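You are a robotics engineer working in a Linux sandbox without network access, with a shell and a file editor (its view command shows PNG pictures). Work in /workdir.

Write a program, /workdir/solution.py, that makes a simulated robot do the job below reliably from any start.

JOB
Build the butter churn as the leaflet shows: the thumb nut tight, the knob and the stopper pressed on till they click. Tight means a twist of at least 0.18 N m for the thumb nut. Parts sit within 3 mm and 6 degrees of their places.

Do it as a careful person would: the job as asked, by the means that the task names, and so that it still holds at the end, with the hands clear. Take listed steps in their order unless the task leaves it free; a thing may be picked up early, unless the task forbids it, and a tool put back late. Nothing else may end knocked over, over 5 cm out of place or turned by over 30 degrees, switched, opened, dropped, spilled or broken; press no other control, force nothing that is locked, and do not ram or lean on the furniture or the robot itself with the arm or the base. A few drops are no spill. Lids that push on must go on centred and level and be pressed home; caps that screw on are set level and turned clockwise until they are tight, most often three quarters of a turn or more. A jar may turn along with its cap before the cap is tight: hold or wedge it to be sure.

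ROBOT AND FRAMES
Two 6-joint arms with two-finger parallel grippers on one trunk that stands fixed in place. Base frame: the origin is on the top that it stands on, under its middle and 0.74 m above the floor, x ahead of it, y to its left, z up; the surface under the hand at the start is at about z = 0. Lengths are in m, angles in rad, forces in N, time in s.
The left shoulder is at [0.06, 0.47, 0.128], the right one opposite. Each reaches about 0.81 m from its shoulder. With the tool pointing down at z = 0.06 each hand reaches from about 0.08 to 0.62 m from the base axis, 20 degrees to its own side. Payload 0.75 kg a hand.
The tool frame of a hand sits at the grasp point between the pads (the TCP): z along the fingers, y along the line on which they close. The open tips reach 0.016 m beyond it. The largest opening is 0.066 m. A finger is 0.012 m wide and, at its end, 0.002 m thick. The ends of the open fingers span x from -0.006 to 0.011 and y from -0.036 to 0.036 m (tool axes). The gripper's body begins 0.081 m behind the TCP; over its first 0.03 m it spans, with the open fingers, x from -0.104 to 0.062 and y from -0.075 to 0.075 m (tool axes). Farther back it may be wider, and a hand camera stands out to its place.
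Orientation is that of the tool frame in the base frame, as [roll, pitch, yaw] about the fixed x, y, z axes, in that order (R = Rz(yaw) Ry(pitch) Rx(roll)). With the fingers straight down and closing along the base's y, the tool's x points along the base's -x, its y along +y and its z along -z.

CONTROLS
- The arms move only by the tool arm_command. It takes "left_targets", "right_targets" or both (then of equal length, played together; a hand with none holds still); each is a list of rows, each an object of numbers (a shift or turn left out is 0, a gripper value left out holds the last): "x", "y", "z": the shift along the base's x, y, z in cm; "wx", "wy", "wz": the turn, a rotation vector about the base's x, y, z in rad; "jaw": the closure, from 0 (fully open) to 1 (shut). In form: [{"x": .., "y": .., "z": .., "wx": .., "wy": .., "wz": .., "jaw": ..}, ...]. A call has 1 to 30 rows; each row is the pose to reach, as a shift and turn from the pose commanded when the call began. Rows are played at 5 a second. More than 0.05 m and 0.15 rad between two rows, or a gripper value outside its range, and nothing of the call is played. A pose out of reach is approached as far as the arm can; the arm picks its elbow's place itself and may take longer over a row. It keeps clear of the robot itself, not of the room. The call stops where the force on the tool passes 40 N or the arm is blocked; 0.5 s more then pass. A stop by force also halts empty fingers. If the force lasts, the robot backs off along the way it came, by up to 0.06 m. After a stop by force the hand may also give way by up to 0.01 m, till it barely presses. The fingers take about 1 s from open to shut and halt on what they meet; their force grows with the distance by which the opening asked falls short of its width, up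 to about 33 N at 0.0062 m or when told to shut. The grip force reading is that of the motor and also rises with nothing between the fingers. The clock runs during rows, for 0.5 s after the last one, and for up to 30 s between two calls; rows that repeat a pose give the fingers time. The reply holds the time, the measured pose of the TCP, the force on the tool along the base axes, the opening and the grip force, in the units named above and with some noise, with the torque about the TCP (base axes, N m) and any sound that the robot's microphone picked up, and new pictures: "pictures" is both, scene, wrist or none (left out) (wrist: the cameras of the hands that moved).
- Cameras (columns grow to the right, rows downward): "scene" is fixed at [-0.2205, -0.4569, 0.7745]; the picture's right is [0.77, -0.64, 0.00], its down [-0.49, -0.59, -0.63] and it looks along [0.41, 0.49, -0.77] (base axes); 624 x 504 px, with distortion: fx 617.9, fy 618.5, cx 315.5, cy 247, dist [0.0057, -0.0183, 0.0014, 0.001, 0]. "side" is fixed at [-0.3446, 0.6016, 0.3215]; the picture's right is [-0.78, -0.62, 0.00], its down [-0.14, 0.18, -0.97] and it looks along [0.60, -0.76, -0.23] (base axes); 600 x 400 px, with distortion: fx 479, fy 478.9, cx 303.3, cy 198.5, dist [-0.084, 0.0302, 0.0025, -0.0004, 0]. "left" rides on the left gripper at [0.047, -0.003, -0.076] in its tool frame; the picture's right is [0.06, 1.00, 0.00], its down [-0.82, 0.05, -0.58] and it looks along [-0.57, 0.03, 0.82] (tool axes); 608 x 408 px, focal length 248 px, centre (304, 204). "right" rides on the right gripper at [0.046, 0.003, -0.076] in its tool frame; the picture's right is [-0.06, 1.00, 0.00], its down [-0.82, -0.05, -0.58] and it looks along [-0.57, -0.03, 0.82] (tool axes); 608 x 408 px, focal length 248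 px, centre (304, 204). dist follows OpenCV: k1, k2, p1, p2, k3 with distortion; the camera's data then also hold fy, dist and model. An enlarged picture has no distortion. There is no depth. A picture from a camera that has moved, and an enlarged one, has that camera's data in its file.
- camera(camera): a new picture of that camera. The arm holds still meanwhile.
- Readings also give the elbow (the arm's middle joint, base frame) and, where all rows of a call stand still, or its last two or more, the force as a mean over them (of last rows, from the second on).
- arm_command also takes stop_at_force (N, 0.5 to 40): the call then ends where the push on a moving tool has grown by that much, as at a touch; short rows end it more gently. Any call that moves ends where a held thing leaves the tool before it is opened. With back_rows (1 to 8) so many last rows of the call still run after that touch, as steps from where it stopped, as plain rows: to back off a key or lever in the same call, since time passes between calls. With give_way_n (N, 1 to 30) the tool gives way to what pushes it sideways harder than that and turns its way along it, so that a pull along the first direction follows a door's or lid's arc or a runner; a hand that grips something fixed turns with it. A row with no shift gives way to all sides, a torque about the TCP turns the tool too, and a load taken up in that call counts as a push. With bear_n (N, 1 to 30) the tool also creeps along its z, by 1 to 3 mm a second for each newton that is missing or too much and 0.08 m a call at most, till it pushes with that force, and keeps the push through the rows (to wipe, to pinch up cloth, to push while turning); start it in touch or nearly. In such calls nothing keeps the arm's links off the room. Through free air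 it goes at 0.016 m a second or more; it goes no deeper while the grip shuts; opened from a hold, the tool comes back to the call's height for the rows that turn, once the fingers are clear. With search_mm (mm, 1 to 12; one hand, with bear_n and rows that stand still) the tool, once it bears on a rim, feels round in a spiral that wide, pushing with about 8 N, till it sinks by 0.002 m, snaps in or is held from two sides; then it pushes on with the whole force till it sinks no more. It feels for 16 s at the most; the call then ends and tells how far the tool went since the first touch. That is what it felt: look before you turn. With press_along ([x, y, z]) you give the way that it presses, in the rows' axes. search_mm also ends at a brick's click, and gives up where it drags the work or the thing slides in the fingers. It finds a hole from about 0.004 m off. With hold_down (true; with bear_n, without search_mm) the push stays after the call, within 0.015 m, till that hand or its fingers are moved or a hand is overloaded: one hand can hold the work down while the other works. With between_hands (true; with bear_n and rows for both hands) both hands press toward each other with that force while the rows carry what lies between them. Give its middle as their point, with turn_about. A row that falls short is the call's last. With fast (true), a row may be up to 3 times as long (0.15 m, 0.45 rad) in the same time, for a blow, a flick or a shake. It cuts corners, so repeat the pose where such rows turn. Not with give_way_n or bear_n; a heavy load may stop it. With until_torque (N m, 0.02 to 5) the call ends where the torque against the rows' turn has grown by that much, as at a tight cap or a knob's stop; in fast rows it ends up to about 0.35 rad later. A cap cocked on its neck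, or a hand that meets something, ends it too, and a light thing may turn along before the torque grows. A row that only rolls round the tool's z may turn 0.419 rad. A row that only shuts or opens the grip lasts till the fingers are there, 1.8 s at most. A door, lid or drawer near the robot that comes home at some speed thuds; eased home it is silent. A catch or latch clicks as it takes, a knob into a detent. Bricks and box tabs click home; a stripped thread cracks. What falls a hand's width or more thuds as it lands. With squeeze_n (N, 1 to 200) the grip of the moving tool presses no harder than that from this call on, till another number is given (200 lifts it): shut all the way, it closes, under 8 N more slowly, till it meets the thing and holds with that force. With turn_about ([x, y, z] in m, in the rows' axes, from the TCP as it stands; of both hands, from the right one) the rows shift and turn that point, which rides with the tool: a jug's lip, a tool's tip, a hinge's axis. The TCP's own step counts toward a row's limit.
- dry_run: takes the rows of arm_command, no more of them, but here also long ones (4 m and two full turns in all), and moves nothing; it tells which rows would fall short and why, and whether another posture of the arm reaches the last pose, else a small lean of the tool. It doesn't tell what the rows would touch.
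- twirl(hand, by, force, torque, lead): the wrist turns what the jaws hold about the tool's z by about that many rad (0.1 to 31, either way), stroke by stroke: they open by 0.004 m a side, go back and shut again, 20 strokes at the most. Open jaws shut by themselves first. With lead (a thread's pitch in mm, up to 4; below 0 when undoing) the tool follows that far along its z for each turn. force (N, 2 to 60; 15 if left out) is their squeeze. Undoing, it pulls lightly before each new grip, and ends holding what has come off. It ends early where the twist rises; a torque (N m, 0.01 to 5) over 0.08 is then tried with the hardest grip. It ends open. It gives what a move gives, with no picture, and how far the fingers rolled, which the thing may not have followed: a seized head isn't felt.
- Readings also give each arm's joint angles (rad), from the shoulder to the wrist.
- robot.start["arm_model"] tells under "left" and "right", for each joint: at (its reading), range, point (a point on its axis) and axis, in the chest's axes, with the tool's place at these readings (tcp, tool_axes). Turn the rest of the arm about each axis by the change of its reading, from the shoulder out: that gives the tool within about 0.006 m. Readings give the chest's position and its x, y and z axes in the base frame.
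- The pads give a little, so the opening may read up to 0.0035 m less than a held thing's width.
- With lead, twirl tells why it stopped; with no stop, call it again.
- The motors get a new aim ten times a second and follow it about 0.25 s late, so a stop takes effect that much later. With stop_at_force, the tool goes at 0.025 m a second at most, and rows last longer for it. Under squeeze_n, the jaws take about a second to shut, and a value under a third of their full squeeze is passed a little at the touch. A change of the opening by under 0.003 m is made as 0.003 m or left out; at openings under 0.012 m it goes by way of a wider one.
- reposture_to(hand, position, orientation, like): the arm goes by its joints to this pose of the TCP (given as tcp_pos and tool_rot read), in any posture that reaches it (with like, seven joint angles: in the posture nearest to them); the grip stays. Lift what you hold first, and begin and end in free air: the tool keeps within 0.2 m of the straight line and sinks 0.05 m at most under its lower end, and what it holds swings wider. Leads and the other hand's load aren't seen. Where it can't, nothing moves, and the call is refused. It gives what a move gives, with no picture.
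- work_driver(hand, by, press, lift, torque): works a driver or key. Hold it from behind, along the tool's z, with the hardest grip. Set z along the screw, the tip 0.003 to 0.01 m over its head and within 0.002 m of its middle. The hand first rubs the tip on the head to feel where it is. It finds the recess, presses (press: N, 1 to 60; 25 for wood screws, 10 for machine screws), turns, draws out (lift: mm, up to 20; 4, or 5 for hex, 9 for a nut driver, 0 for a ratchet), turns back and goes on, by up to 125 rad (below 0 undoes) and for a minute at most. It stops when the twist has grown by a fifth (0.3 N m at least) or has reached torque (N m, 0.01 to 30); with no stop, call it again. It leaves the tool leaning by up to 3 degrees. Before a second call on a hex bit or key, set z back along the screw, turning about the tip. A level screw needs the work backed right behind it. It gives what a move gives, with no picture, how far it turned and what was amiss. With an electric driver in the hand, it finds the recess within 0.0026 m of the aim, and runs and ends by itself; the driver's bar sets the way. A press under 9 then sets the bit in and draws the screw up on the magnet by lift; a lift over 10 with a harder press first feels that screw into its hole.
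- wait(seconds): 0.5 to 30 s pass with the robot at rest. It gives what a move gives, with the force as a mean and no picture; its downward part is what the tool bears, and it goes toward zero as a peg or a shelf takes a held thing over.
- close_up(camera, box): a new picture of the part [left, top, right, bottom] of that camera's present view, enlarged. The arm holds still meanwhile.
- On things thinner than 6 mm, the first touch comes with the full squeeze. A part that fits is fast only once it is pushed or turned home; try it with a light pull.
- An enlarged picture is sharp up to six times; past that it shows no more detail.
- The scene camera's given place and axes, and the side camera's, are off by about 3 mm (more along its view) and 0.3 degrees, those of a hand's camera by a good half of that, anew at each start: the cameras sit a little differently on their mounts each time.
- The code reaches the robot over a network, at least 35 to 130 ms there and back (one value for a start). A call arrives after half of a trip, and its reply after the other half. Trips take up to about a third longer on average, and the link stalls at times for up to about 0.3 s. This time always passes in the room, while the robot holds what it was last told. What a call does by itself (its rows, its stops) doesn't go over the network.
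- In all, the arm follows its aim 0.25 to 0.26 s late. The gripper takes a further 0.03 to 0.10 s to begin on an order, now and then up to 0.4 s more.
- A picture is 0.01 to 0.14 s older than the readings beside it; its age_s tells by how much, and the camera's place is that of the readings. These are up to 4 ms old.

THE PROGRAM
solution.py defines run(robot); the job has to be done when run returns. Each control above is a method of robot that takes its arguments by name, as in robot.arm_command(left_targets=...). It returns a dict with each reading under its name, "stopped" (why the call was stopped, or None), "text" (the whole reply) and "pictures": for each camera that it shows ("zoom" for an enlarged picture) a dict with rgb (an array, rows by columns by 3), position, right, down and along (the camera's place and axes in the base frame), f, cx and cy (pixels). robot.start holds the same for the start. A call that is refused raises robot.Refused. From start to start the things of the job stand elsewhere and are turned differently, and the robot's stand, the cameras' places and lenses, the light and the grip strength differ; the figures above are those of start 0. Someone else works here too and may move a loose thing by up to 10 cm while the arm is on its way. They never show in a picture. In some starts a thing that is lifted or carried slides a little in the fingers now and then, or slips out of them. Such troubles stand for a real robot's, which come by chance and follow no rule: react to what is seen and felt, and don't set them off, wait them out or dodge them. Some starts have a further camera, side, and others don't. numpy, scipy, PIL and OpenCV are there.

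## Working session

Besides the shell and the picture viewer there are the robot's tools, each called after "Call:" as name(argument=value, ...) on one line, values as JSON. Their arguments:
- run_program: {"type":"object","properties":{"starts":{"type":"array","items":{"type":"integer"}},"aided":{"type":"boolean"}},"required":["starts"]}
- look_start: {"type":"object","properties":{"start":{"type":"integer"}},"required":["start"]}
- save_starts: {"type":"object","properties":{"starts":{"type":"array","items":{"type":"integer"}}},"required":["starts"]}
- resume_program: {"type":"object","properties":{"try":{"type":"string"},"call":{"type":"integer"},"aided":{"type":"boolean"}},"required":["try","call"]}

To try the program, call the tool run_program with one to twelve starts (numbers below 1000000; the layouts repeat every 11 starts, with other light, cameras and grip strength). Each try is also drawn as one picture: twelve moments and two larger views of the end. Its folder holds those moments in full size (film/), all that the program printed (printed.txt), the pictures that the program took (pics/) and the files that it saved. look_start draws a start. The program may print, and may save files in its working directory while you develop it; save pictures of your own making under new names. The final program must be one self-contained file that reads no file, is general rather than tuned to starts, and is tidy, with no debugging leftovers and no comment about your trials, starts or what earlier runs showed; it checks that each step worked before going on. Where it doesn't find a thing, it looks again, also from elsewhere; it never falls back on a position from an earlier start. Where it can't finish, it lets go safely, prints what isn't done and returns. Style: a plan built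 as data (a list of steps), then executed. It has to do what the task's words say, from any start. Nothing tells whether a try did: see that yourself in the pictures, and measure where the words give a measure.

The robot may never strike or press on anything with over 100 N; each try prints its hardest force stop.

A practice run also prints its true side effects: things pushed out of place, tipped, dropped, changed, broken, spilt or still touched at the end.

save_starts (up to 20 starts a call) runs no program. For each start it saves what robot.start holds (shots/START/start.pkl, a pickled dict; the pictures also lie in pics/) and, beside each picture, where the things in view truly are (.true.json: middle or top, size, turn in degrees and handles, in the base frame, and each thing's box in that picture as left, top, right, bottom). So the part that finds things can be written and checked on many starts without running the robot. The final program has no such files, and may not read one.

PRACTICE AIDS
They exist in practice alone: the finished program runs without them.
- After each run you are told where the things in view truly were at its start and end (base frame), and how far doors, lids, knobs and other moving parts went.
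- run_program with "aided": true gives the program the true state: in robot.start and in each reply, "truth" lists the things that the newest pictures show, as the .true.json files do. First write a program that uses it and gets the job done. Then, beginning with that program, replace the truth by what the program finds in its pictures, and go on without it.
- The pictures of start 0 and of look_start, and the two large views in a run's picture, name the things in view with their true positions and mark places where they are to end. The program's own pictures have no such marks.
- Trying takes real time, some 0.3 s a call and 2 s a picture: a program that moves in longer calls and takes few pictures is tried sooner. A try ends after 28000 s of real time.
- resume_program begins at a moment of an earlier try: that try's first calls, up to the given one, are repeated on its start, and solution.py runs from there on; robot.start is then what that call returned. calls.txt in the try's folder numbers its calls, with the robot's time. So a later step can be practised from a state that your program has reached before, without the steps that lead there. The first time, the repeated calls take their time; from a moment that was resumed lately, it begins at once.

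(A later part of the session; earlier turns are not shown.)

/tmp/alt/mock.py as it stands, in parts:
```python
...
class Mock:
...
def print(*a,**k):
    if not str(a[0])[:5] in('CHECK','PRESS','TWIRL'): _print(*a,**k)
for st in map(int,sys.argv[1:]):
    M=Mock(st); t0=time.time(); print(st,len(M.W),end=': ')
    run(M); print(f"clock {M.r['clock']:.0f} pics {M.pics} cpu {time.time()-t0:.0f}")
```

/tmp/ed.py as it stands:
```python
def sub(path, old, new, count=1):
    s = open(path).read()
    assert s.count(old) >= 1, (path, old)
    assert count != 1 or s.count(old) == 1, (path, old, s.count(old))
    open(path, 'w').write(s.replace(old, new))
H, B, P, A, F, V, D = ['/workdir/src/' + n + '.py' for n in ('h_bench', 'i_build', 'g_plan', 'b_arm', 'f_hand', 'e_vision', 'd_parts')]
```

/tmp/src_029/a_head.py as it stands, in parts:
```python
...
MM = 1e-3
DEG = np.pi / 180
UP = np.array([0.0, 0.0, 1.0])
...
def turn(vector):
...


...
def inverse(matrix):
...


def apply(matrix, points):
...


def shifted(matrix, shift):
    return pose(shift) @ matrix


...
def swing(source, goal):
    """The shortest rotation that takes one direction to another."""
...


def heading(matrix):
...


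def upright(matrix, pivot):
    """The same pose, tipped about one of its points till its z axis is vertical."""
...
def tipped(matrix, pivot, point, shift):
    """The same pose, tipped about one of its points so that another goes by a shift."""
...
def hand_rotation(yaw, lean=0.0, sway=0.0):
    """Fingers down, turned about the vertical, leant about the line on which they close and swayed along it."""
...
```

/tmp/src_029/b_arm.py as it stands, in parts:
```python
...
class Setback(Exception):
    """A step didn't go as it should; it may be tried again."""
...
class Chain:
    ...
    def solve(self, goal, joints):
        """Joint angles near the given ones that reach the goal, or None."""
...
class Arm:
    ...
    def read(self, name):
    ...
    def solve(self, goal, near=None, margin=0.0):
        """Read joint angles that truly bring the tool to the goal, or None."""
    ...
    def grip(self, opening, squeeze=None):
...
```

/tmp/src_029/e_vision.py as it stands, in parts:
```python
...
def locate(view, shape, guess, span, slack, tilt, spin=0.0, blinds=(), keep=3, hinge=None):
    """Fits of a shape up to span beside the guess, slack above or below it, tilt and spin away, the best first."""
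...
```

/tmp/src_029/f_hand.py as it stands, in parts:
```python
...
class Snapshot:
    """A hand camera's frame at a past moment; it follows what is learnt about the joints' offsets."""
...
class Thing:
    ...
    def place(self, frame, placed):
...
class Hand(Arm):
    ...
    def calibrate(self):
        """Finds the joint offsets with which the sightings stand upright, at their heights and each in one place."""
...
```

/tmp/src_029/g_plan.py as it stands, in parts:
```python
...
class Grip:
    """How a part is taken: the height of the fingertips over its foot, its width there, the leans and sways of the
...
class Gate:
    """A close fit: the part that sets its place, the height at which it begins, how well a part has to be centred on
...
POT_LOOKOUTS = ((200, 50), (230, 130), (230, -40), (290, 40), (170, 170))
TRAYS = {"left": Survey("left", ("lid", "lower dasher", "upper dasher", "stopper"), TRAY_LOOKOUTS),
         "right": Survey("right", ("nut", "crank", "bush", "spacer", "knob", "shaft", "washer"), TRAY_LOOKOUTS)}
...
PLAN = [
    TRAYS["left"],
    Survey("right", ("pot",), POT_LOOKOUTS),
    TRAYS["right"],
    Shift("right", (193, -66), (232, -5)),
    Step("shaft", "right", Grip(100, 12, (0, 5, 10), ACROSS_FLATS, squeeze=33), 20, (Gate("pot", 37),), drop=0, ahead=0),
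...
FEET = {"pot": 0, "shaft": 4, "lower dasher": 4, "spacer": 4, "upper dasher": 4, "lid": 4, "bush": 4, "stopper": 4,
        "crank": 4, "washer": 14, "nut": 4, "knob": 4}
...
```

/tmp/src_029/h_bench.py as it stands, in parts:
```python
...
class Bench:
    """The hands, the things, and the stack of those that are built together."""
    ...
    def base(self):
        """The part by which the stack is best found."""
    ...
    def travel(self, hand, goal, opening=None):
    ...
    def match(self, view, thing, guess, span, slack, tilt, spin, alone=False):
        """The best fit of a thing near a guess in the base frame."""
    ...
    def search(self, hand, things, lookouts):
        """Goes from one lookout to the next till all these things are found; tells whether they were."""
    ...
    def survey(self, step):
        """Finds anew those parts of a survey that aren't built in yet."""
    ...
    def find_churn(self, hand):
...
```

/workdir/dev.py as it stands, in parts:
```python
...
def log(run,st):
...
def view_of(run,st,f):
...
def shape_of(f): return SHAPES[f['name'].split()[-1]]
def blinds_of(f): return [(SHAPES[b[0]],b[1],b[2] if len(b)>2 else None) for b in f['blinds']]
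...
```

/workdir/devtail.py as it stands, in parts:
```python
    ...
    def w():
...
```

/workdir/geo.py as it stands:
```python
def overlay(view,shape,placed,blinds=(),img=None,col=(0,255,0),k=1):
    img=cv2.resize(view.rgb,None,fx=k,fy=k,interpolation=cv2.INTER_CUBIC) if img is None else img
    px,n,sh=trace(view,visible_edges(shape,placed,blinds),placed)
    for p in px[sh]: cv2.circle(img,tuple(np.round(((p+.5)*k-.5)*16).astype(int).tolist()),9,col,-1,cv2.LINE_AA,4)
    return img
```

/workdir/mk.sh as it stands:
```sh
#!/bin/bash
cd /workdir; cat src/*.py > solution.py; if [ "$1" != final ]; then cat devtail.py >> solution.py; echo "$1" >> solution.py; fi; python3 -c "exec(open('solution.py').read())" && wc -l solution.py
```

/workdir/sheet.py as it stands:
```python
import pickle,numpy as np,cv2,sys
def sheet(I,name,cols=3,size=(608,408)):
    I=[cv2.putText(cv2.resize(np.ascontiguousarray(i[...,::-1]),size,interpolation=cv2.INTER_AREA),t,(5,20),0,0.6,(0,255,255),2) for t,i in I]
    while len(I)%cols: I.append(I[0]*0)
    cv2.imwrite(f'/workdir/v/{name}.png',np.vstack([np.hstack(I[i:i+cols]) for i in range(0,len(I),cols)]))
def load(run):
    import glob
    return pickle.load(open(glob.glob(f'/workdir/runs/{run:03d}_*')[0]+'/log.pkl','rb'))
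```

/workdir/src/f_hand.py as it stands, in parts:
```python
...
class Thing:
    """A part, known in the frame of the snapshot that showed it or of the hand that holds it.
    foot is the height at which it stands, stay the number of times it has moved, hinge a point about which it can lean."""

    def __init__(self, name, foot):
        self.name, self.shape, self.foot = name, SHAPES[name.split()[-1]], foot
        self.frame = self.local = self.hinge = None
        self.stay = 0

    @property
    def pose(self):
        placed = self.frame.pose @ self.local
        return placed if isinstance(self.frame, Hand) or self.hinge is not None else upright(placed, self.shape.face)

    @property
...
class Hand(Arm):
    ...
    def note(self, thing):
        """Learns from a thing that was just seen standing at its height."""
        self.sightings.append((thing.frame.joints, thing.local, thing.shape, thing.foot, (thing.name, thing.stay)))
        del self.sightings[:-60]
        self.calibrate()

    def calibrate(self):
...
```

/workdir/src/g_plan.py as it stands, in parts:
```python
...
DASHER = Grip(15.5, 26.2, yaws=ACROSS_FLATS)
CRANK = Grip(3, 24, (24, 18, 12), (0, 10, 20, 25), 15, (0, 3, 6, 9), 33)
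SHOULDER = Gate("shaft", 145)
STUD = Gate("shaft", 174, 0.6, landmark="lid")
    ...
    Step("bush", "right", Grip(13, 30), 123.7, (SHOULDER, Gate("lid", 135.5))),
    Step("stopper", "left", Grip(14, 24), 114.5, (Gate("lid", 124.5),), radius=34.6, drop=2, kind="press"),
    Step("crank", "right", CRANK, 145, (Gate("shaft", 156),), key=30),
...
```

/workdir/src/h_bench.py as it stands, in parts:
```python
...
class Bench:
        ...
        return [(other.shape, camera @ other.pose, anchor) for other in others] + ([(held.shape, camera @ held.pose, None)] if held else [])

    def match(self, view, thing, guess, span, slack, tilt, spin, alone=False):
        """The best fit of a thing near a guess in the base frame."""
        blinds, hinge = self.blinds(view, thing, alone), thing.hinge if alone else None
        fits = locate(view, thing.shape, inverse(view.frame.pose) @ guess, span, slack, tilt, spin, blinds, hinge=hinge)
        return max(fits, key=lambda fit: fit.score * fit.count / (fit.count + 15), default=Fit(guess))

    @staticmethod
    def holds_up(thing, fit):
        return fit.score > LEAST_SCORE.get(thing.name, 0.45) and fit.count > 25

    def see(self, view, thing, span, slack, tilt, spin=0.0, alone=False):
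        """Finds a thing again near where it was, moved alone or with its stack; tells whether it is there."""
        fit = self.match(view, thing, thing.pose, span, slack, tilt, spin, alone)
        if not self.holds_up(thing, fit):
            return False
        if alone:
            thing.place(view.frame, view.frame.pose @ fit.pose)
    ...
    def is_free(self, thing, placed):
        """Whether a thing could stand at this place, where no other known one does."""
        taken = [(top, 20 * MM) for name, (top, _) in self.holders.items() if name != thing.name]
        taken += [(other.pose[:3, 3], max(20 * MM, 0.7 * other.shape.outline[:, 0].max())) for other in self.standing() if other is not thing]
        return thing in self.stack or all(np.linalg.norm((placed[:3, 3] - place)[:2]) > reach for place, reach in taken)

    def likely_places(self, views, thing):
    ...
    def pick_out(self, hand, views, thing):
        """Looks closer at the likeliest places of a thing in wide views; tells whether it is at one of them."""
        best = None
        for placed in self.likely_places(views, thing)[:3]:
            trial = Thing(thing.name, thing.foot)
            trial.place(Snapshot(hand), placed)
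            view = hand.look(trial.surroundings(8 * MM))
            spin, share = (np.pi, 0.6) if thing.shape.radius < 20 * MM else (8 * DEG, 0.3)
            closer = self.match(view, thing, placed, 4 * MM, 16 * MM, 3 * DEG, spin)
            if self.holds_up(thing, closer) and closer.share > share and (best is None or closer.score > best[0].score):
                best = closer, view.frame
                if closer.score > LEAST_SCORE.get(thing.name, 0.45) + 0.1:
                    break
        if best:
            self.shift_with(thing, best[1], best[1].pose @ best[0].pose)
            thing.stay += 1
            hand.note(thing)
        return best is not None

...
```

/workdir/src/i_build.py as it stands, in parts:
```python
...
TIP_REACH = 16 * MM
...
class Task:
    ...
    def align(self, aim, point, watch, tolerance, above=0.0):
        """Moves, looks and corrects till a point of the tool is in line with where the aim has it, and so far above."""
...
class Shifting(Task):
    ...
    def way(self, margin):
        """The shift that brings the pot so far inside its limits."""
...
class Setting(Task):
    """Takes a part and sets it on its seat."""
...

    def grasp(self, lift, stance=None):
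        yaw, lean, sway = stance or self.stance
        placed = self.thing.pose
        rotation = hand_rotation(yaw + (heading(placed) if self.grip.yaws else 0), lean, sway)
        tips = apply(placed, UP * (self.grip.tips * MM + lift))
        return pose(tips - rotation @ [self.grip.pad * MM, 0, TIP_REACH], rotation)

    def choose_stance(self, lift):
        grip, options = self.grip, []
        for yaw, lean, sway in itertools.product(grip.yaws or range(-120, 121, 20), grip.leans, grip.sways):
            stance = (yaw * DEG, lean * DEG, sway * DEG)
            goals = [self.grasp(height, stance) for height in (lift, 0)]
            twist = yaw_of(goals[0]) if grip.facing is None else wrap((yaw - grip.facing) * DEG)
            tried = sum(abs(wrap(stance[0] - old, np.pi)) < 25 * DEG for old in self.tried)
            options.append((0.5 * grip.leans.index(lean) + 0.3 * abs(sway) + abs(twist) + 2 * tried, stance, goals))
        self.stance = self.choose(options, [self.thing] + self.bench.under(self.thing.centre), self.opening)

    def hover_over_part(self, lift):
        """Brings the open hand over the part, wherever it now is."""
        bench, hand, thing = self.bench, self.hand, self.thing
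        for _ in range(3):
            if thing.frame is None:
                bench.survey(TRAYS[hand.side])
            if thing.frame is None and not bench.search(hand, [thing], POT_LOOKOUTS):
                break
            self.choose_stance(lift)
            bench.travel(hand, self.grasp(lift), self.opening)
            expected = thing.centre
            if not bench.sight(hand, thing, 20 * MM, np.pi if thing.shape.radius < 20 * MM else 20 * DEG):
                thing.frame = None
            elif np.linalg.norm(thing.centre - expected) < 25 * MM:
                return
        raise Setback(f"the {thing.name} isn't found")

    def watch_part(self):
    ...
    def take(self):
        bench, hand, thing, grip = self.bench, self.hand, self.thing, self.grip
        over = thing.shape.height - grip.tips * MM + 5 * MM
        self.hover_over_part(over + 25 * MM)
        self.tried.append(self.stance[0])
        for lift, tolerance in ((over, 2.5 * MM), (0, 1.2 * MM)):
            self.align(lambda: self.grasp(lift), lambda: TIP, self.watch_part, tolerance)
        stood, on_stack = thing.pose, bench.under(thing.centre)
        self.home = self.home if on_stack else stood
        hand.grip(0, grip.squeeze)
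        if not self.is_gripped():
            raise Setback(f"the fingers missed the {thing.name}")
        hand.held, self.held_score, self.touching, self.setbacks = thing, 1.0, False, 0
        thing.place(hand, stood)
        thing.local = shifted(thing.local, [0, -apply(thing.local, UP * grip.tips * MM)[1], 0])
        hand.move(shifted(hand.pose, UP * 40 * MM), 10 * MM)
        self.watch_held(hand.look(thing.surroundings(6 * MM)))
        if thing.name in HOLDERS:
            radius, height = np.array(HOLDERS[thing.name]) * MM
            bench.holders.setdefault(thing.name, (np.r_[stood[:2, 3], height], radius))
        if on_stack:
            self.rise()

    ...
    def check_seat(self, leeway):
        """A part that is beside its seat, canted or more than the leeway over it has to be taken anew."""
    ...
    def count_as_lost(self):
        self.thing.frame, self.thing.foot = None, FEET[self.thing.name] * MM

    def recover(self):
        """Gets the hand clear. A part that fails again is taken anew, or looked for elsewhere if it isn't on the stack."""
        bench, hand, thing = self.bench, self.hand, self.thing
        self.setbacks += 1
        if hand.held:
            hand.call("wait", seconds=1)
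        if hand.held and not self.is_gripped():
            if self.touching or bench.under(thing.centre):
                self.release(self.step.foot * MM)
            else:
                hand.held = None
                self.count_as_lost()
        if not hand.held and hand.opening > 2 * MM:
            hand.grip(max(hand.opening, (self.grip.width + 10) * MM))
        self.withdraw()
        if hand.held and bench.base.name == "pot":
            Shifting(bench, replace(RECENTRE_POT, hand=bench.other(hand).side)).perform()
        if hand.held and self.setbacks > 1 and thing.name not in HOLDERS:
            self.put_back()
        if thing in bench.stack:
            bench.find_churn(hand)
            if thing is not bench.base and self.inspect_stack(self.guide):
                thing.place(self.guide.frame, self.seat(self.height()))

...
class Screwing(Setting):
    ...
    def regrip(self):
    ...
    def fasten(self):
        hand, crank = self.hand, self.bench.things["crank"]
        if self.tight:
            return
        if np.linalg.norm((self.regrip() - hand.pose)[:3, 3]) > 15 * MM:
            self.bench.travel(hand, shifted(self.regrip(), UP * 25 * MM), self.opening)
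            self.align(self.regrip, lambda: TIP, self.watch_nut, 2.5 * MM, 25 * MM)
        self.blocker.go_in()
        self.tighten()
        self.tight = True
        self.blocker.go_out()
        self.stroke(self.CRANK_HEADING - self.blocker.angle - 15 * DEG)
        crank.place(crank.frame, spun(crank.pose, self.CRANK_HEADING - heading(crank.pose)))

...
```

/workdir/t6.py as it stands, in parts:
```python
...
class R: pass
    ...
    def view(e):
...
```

```bash
cd /workdir && cat > /tmp/e30.py <<'EOF'
exec(open('/tmp/ed.py').read())
# things that have gone astray may lie aslant
sub(F, '''    foot is the height at which it stands, stay the number of times it has moved, hinge a point about which it can lean."""
''', '''    foot is the height at which it stands, stay the number of times it has moved, hinge a point about which it can lean.
    A part that has gone astray may lie aslant on whatever it fell on."""
''')
sub(F, '''        self.stay = 0

    @property
    def pose(self):
        placed = self.frame.pose @ self.local
        return placed if isinstance(self.frame, Hand) or self.hinge is not None else upright(placed, self.shape.face)
''', '''        self.stay, self.astray = 0, False

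    @property
    def pose(self):
        placed = self.frame.pose @ self.local
        leans = self.hinge is not None or self.astray and placed[2, 2] < np.cos(6 * DEG)
        return placed if leans or isinstance(self.frame, Hand) else upright(placed, self.shape.face)
''')
sub(F, '''        self.sightings.append((thing.frame.joints, thing.local, thing.shape, thing.foot, (thing.name, thing.stay)))
        del self.sightings[:-60]
        self.calibrate()
''', '''        if not thing.astray:
            self.sightings.append((thing.frame.joints, thing.local, thing.shape, thing.foot, (thing.name, thing.stay)))
            del self.sightings[:-60]
            self.calibrate()
''')
sub(H, '''    @staticmethod
    def holds_up(thing, fit):
''', '''    def match_aslant(self, view, thing, level):
        """The best fit near a level guess of a thing that may lean any way."""
        face = thing.shape.face
        guesses = [level] + [tipped(level, face - UP, face, turn(UP * angle)[:, 0] * np.tan(18 * DEG)) for angle in np.arange(6) * 60 * DEG]
        guesses = [shifted(guess, apply(level, face) - apply(guess, face)) for guess in guesses]
        fits = [self.match(view, thing, guess, 8 * MM, 16 * MM, 8 * DEG, 30 * DEG) for guess in guesses]
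        best = max(fits, key=lambda fit: fit.score * fit.share - 0.05 * np.linalg.norm((view.frame.pose @ fit.pose)[:2, 2]))
        return self.match(view, thing, view.frame.pose @ best.pose, 4 * MM, 16 * MM, 8 * DEG, 8 * DEG)

    @staticmethod
    def holds_up(thing, fit):
''')
sub(H, '''        guesses = [level] + [tipped(level, face - UP, face, turn(UP * angle)[:, 0] * np.tan(18 * DEG)) for angle in np.arange(6) * 60 * DEG]
        guesses = [shifted(guess, apply(level, face) - apply(guess, face)) for guess in guesses]
''', '''        tilts = [np.zeros(3)] + [turn(UP * angle)[:, 0] * 18 * DEG for angle in np.arange(6) * 60 * DEG]
        guesses = [level @ pose(face, turn(tilt)) @ pose(-face) for tilt in tilts]
''')
sub(H, '''            closer = self.match(view, thing, placed, 4 * MM, 16 * MM, 3 * DEG, spin)
''', '''            closer = self.match(view, thing, placed, 4 * MM, 16 * MM, 3 * DEG, spin)
            if thing.astray:
                closer = max(closer, self.match_aslant(view, thing, placed), key=lambda fit: fit.score)
''')
sub(H, '''        return thing in self.stack or all(np.linalg.norm((placed[:3, 3] - place)[:2]) > reach for place, reach in taken)
''', '''        return thing in self.stack or thing.foot > 60 * MM or all(np.linalg.norm((placed[:3, 3] - place)[:2]) > reach for place, reach in taken)
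''')
sub(B, '''    def grasp(self, lift, stance=None):
        yaw, lean, sway = stance or self.stance
        placed = self.thing.pose
        rotation = hand_rotation(yaw + (heading(placed) if self.grip.yaws else 0), lean, sway)
        tips = apply(placed, UP * (self.grip.tips * MM + lift))
        return pose(tips - rotation @ [self.grip.pad * MM, 0, TIP_REACH], rotation)
''', '''    def grasp(self, lift, stance=None):
        """The hand's pose so far over its hold. The fingertips can't pass the foot of a part that is off its holder."""
        yaw, lean, sway = stance or self.stance
        placed, tips = self.thing.pose, self.grip.tips * MM
        if self.thing.astray and abs(placed[2, 3] - FEET[self.thing.name] * MM) > 4 * MM:
            tips = max(tips, 0.5 * MM)
        rotation = swing(UP, placed[:3, 2]) @ hand_rotation(yaw + (heading(placed) if self.grip.yaws else 0), lean, sway)
        return pose(apply(placed, UP * (tips + lift)) - rotation @ [self.grip.pad * MM, 0, TIP_REACH], rotation)
''')
sub(B, '''            options.append((0.5 * grip.leans.index(lean) + 0.3 * abs(sway) + abs(twist) + 2 * tried, stance, goals))
''', '''            unevenness = 0.25 * abs(sway) + 3 * abs(goals[0][2, 1])
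            options.append((0.5 * grip.leans.index(lean) + unevenness + abs(twist) + 2 * tried, stance, goals))
''')
sub(B, '''    def hover_over_part(self, lift):
        """Brings the open hand over the part, wherever it now is."""
        bench, hand, thing = self.bench, self.hand, self.thing
        for _ in range(3):
            if thing.frame is None:
                bench.survey(TRAYS[hand.side])
            if thing.frame is None and not bench.search(hand, [thing], POT_LOOKOUTS):
                break
''', '''    def find_part(self):
        """Looks for the part on its tray, round the pot and on the lid; tells whether it is found."""
        bench, hand, thing = self.bench, self.hand, self.thing
        bench.survey(TRAYS[hand.side])
        if thing.frame is None and not bench.search(hand, [thing], POT_LOOKOUTS) and bench.base.name == "lid":
            thing.foot = LID_DECK * MM
            bench.search(hand, [thing], POT_LOOKOUTS[:3])
        if thing.frame is None:
            self.count_as_lost()
        return thing.frame is not None

    def hover_over_part(self, lift):
        """Brings the open hand over the part, wherever it now is."""
        bench, hand, thing = self.bench, self.hand, self.thing
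        for _ in range(3):
            if thing.frame is None and not self.find_part():
                break
''')
sub(B, '''        thing.place(hand, stood)
''', '''        thing.place(hand, stood)
        thing.astray = False
''')
sub(B, '''        self.thing.frame, self.thing.foot = None, FEET[self.thing.name] * MM
''', '''        self.thing.frame, self.thing.foot, self.thing.astray = None, FEET[self.thing.name] * MM, True
''')
sub(B, '''            self.bench.travel(hand, shifted(self.regrip(), UP * 25 * MM), self.opening)
            self.align(''', '''            self.bench.travel(hand, shifted(self.regrip(), UP * 25 * MM), self.opening)
            self.check_seat(14 * MM)
            self.align(''')
sub(P, 'CRANK = Grip(3, 24, (24, 18, 12), (0, 10, 20, 25), 15, (0, 3, 6, 9), 33)', 'CRANK = Grip(3, 24, (24, 18, 12, 6, 0), (-20, -10, 0, 10, 20, 25), 15, (0, 3, 6, 9, -6), 33)')
sub(P, 'SHOULDER = Gate("shaft", 145)', 'LID_DECK = 124.5\nSHOULDER = Gate("shaft", 145)')
sub(P, '(Gate("lid", 124.5),)', '(Gate("lid", LID_DECK),)')
EOF
python3 /tmp/e30.py && ./mk.sh "" && grep -n "thing.frame\b.*or\|if thing.frame\|if .*\.frame " src/*.py | head -20; (python3 mock.py 0 1 2 3 4 5 > /tmp/m1.txt 2>&1 & python3 mock.py 6 7 8 9 10 > /tmp/m2.txt 2>&1; wait); cat /tmp/m1.txt /tmp/m2.txt | cut -c1-420
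```

```text
2070 solution.py
src/h_bench.py:104:        others = [other for other in self.stack if other.frame and other is not thing and (thing in self.stack or other.name == "pot")]
src/i_build.py:112:        if self.thing.frame is None:
src/i_build.py:167:        if thing.frame is None and not bench.search(hand, [thing], POT_LOOKOUTS) and bench.base.name == "lid":
src/i_build.py:170:        if thing.frame is None:
src/i_build.py:178:            if thing.frame is None and not self.find_part():
src/i_build.py:414:            if bench.base.frame is None:
0 12: drag yaw 90 shaft 29/0/0>-0|lower d 28/18/0>60|spacer -60/18/0>1|upper d 28/18/0>60|lid -32/20/0>75 h15|bush -0/18/0>1|stopper 20/18/0>37|crank -66/24/3>-35 h-60|washer -0/18/0>1|nut 40/0/0>0|knob -0/18/0>1|clock 370 pics 133 cpu 9
1 12: drag yaw 90 shaft -28/0/0>0|lower d 34/18/0>60|spacer 60/18/0>-2|upper d 34/18/0>60|lid -36/20/0>80 h30|bush 0/18/0>-2|stopper 20/18/0>31|crank -63/24/3>-35 h-60|washer 0/18/0>-2|nut 40/0/0>0|knob 0/18/0>-2|clock 370 pics 133 cpu 9
2 12: shaft -30/0/0>0|lower d 25/18/0>60|spacer -60/18/0>0|upper d 25/18/0>60|lid -45/20/0>80 h30|bush -0/18/0>0|stopper 20/18/0>40|crank -70/24/0>-40 h-60|washer -0/18/0>0|nut -40/0/0>0|knob -20/18/0>-5|clock 361 pics 132 cpu 9
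3 12: drag yaw 90 shaft 25/0/0>-0|lower d 29/18/0>60|spacer 60/18/0>5|upper d 29/18/0>60|lid -41/20/0>80 h30|bush 0/18/0>5|stopper 0/18/0>31|crank -70/24/3>-35 h-60|washer 0/18/0>5|nut 40/0/0>0|knob 0/18/0>5|clock 368 pics 133 cpu 9
4 12: shaft 28/0/0>0|lower d 31/18/0>60|spacer -60/18/0>2|upper d -29/12/0>60|lid -39/20/0>80 h30|bush -0/18/0>2|stopper 0/18/0>29|crank -67/24/3>-35 h-60|washer -0/18/0>2|nut -40/0/0>0|knob -20/18/0>-3|clock 348 pics 130 cpu 9
5 12: shaft 28/0/0>-0|lower d 30/18/0>60|spacer -80/18/0>-3|upper d -30/12/0>60|lid -40/20/0>80 h30|bush -0/18/0>2|stopper 20/18/0>35|crank -72/24/0>-40 h-60|washer -0/18/0>2|nut -40/0/0>0|knob -20/18/0>-3|clock 354 pics 130 cpu 9
6 12: shaft -29/0/0>0|lower d 31/18/0>60|spacer -60/18/0>-1|upper d -29/18/0>60|lid -39/20/0>80 h30|bush 0/18/0>-1|stopper 0/18/0>29|crank -64/24/3>-35 h-60|washer -0/18/0>-1|nut -40/0/0>0|knob -20/18/0>-6|clock 348 pics 129 cpu 9
7 12: shaft 27/0/0>0|lower d 30/18/0>60|spacer -60/18/0>3|upper d -30/12/0>60|lid -40/20/0>80 h30|bush 0/18/0>3|stopper 0/18/0>45|crank -68/18/3>-35 h-60|washer 0/18/0>3|nut -40/0/0>-0|knob -20/18/0>-2|clock 351 pics 130 cpu 9
8 12: drag yaw 90 shaft 28/0/0>0|lower d -30/18/0>60|spacer -60/18/0>2|upper d -30/18/0>60|lid -30/20/0>75 h15|bush -0/18/0>2|stopper 0/18/0>30|crank -67/24/0>-35 h-60|washer -0/18/0>2|nut 40/0/0>0|knob -20/18/0>-3|clock 369 pics 133 cpu 9
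9 12: shaft -28/0/0>0|lower d 28/18/0>60|spacer -60/18/0>-2|upper d -32/18/0>60|lid -42/20/0>80 h30|bush 0/18/0>-2|stopper 0/18/0>32|crank -63/24/0>-35 h-60|washer 0/18/0>-2|nut -40/0/0>0|knob -20/18/0>-7|clock 360 pics 131 cpu 9
10 12: drag yaw 90 shaft -29/0/0>0|lower d 29/18/0>60|spacer -60/18/0>-1|upper d 29/18/0>60|lid -41/20/0>80 h30|bush 0/18/0>-1|stopper -0/18/0>46|crank -64/24/0>-35 h-60|washer 0/18/0>-1|nut 40/0/0>0|knob -40/18/0>4|clock 367 pics 133 cpu 9
```

```bash
cd /workdir && cat > /tmp/tp4.py <<'EOF'
exec(open('/workdir/dev.py').read())
def tilt_of(W): return np.arccos(min(W[2,2],1))/DEG
def m(view,shape,cam,g,span,slack,tilt,spin,blinds):
    return max(locate(view,shape,inverse(cam)@g,span,slack,tilt,spin,blinds),key=lambda f:f.score*f.count/(f.count+15))
def aslant(view,shape,cam,level,blinds):
    face=shape.face
    tilts = [np.zeros(3)] + [turn(UP * angle)[:, 0] * 18 * DEG for angle in np.arange(6) * 60 * DEG]
    fits=[m(view,shape,cam,level@pose(face,turn(t))@pose(-face),8*MM,16*MM,8*DEG,30*DEG,blinds) for t in tilts]
    best=max(fits,key=lambda f:f.score*f.share-0.05*np.linalg.norm((cam@f.pose)[:2,2]))
    return m(view,shape,cam,cam@best.pose,4*MM,16*MM,8*DEG,8*DEG,blinds)
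for st in map(int,sys.argv[1:]):
    L=log(28,st); seen={}
    for f in L['fits']:
        if f['held'] or f['args'][0]!=4*MM or f['n']<90 or f['name']=='pot': continue
        if seen.get(f['name'],0)>=2: continue
        seen[f['name']]=seen.get(f['name'],0)+1
        shape=shape_of(f); v=view_of(28,st,f); r=aslant(v,shape,f['cam'],f['cam']@f['guess'],blinds_of(f))
        print(st,f['name'],f['n'],[t['tilt'] for t in f['truth']],f"old {f['score']:.2f} t{tilt_of(f['cam']@f['pose']):.0f} new {r.score:.2f} t{tilt_of(f['cam']@r.pose):.0f}",flush=True)
EOF
(python3 /tmp/tp4.py 1000 1002 1003 > /tmp/o1.txt & python3 /tmp/tp4.py 1005 1007 1009 > /tmp/o2.txt; wait); cat /tmp/o1.txt /tmp/o2.txt | sort -k2,2 | awk '{printf "%s; ", $0; if (NR%2==0) print ""}'
```

```text
1000 bush 162 [0] old 0.63 t1 new 0.64 t1; 1000 bush 171 [0] old 0.66 t1 new 0.66 t1; 
1002 bush 205 [0] old 0.63 t1 new 0.63 t1; 1003 bush 165 [0] old 0.61 t1 new 0.61 t1; 
1003 bush 194 [0] old 0.62 t1 new 0.62 t1; 1005 bush 178 [0] old 0.66 t1 new 0.66 t1; 
1005 bush 187 [0] old 0.65 t1 new 0.65 t1; 1007 bush 165 [0] old 0.66 t1 new 0.66 t1; 
1009 bush 179 [0] old 0.63 t1 new 0.62 t1; 1000 crank 251 [0] old 0.58 t2 new 0.61 t13; 
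1002 crank 276 [0] old 0.69 t2 new 0.69 t3; 1003 crank 270 [9] old 0.72 t4 new 0.71 t5; 
1005 crank 264 [0] old 0.61 t3 new 0.62 t3; 1007 crank 238 [0] old 0.62 t2 new 0.62 t3; 
1009 crank 264 [0] old 0.61 t2 new 0.63 t6; 1000 knob 392 [0] old 0.70 t0 new 0.69 t0; 
1005 knob 427 [0] old 0.77 t1 new 0.77 t1; 1000 nut 347 [0] old 0.70 t0 new 0.77 t8; 
1002 nut 400 [0] old 0.76 t0 new 0.76 t1; 1003 nut 347 [0] old 0.70 t5 new 0.74 t8; 
1007 nut 325 [0] old 0.75 t5 new 0.79 t5; 1003 shaft 416 [0] old 0.17 t2 new 0.18 t4; 
1003 shaft 417 [0] old 0.13 t2 new 0.23 t30; 1005 shaft 453 [4] old 0.15 t1 new 0.17 t2; 
1005 shaft 463 [4] old 0.61 t2 new 0.48 t5; 1007 shaft 372 [5] old 0.13 t1 new 0.14 t2; 
1007 shaft 385 [5] old 0.37 t1 new 0.32 t5; 1002 spacer 106 [0] old 0.67 t1 new 0.66 t1; 
1009 spacer 93 [0] old 0.71 t1 new 0.71 t1; 1000 washer 300 [0] old 0.19 t1 new 0.26 t16; 
1000 washer 301 [0] old 0.65 t1 new 0.65 t1; 1002 washer 336 [0] old 0.67 t0 new 0.67 t1; 
1005 washer 329 [0] old 0.70 t0 new 0.70 t0; 1007 washer 282 [0] old 0.64 t1 new 0.65 t1; 
```

```bash
cd /workdir && cat > /tmp/e31.py <<'EOF'
exec(open('/tmp/ed.py').read())
sub(F, 'np.cos(6 * DEG)', 'np.cos(9 * DEG)')
sub(H, '''            if thing.astray:
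                closer = max(closer, self.match_aslant(view, thing, placed), key=lambda fit: fit.score)
''', '''            if thing.astray and closer.score < 0.55:
                aslant = self.match_aslant(view, thing, placed)
                closer = aslant if aslant.score > closer.score + 0.1 else closer
''')
sub(B, '''        if thing.frame is None:
            self.count_as_lost()
        return thing.frame is not None
''', '''        return thing.frame is not None
''')
sub(B, '''        raise Setback(f"the {thing.name} isn't found")
''', '''        self.count_as_lost()
        raise Setback(f"the {thing.name} isn't found")
''')
sub(B, '''        if thing in bench.stack:
            bench.find_churn(hand)
''', '''        if not hand.held and self.setbacks > 2 and thing.foot == FEET[thing.name] * MM:
            self.count_as_lost()
        if thing in bench.stack:
            bench.find_churn(hand)
''')
EOF
python3 /tmp/e31.py; cat > /tmp/mk10.py <<'EOF'
import sys
src=open('mock.py').read().replace("M=Mock(st); t0","M=Mock(st); [w.__setitem__(1,pose([X,Y,0.004],turn(UP*HD*DEG))) for w in M.W if w[0]=='crank']; t0")
X,Y,HD=map(float,sys.argv[1:4]); sys.argv=sys.argv[:1]+sys.argv[4:]
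exec(src)
EOF
for a in "0.106 -0.122 -8" "0.12 -0.17 30" "0.14 -0.2 120" "0.13 -0.15 -150"; do python3 /tmp/mk10.py $a 10 2>&1 | grep -o "stopper.*" | cut -c1-250; done
```

```text
stopper -0/18/0>46|SETBACK no pose of the right hand suits the crank|SETBACK no pose of the right hand suits the crank|SETBACK no pose of the right hand suits the crank|SETBACK no pose of the right hand suits the crank|SETBACK no pose of the right ha
stopper -0/18/0>46|crank 10/12/0>-80 h-60|washer 0/18/0>-1|nut 40/0/0>0|knob -40/18/0>4|clock 367 pics 133 cpu 9
stopper -0/18/0>46|crank 130/0/0>-50 h-60|washer 0/18/0>-1|nut -0/0/0>0|knob -40/18/0>4|clock 388 pics 193 cpu 9
stopper -0/18/0>46|SETBACK no pose of the right hand suits the crank|SETBACK no pose of the right hand suits the crank|SETBACK no pose of the right hand suits the crank|SETBACK no pose of the right hand suits the crank|SETBACK no pose of the right ha
```

```bash
cd /workdir && cat > /tmp/sc.py <<'EOF'
import sys
src=open('mock.py').read().split("for st in map(int")[0]; exec(src)
M=Mock(10); b=Bench(M); h=b.hands['right']
step=next(p for p in PLAN if getattr(p,'part','')=='crank'); t=Setting(b,step)
def feas(X,Y,HD,yaws,leans,sways):
    t.thing.place(Snapshot(h),pose([X,Y,0.004],turn(UP*HD*DEG))); out=[]
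    for y,l,s in itertools.product(yaws,leans,sways):
        st=(y*DEG,l*DEG,s*DEG); gs=[t.grasp(z,st) for z in (0.05,0)]
        js=[h.solve(g,margin=0.02) for g in gs]
        if all(j is not None for j in js): out.append((y,l,s))
    return out
print(feas(0.106,-0.122,-8,(-25,-10,10,25),(24,30,36,42),(0,6,12,18,-6,-12)))
for X in (0.09,0.11,0.13,0.15):
  for Y in (-0.2,-0.16,-0.12,-0.08):
    print(X,Y,[ (len(feas(X,Y,HD,(-20,0,20),(24,12,0),(0,9,-6)))>0)*1+(len(feas(X,Y,HD,(-20,0,20),(32,40),(0,9,-6)))>0)*2 for HD in (-150,-120,-90,-60,-30,0,30,60,90)])
EOF
python3 /tmp/sc.py
```

```text
[(-25, 24, 0), (-25, 24, 6), (-25, 24, 12), (-25, 24, 18), (-25, 24, -6), (-25, 24, -12), (-25, 30, 0), (-25, 30, 6), (-25, 30, 12), (-25, 30, 18), (-25, 30, -6), (-25, 30, -12), (-25, 36, 0), (-25, 36, 6), (-25, 36, 12), (-25, 36, 18), (-25, 36, -6), (-25, 36, -12), (-25, 42, 0), (-25, 42, 6), (-25, 42, 12), (-25, 42, 18), (-25, 42, -6), (-25, 42, -12), (-10, 24, 0), (-10, 24, 6), (-10, 24, 12), (-10, 24, 18), (-10, 24, -6), (-10, 24, -12), (-10, 30, 0), (-10, 30, 6), (-10, 30, 12), (-10, 30, 18), (-10, 30, -6), (-10, 30, -12), (-10, 36, 0), (-10, 36, 6), (-10, 36, 12), (-10, 36, 18), (-10, 36, -6), (-10, 36, -12), (-10, 42, 0), (-10, 42, 6), (-10, 42, 12), (-10, 42, 18), (-10, 42, -6), (-10, 42, -12), (10, 24, 0), (10, 24, 6), (10, 24, 12), (10, 24, 18), (10, 24, -6), (10, 24, -12), (10, 30, 0), (10, 30, 6), (10, 30, 12), (10, 30, 18), (10, 30, -6), (10, 30, -12), (10, 36, 0), (10, 36, 6), (10, 36, 12), (10, 36, 18), (10, 36, -6), (10, 36, -12), (10, 42, 0), (10, 42, 6), (10, 42, 12), (10, 42, 18), (10, 42, -6), (10, 42, -12), (25, 24, 0), (25, 24, 6), (25, 24, 12), (25, 24, -6), (25, 24, -12), (25, 30, 0), (25, 30, 6), (25, 30, 12), (25, 30, 18), (25, 30, -6), (25, 30, -12), (25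, 36, 0), (25, 36, 6), (25, 36, 12), (25, 36, 18), (25, 36, -6), (25, 36, -12), (25, 42, 0), (25, 42, 6), (25, 42, 12), (25, 42, 18), (25, 42, -6), (25, 42, -12)]
0.09 -0.2 [0, 0, 3, 3, 3, 3, 3, 3, 0]
0.09 -0.16 [0, 0, 3, 3, 3, 3, 3, 3, 0]
0.09 -0.12 [0, 0, 3, 3, 3, 3, 3, 3, 0]
0.09 -0.08 [0, 0, 3, 3, 3, 3, 3, 2, 0]
0.11 -0.2 [1, 3, 3, 3, 3, 3, 3, 3, 3]
0.11 -0.16 [0, 3, 3, 3, 3, 3, 3, 3, 0]
0.11 -0.12 [0, 0, 3, 3, 3, 3, 3, 3, 0]
0.11 -0.08 [0, 0, 3, 3, 3, 3, 3, 3, 0]
0.13 -0.2 [1, 3, 3, 3, 3, 3, 3, 3, 3]
0.13 -0.16 [1, 3, 3, 3, 3, 3, 3, 3, 3]
0.13 -0.12 [1, 3, 3, 3, 3, 3, 3, 3, 0]
0.13 -0.08 [0, 3, 3, 3, 3, 3, 3, 3, 0]
0.15 -0.2 [1, 3, 3, 3, 3, 3, 3, 3, 3]
0.15 -0.16 [1, 3, 3, 3, 3, 3, 3, 3, 3]
0.15 -0.12 [1, 3, 3, 3, 3, 3, 3, 3, 3]
0.15 -0.08 [1, 3, 3, 3, 3, 3, 3, 3, 3]
```

```bash
cd /workdir && sed -i '/LEANING NUT/d' exp_inject.py && sed -i 's/^CHANCE = .*/CHANCE = {"shaft": 0, "lid": 0.4, "bush": 0.25, "crank": 0.4, "lower dasher": 0.45, "upper dasher": 0.5, "spacer": 0.2, "stopper": 0.4, "washer": 0.7, "nut": 0.6, "knob": 0.2}/' exp_inject.py && ./mk.sh "$(cat exp_inject.py)" && cp -r src /tmp/src_030
```

```text
2117 solution.py
```

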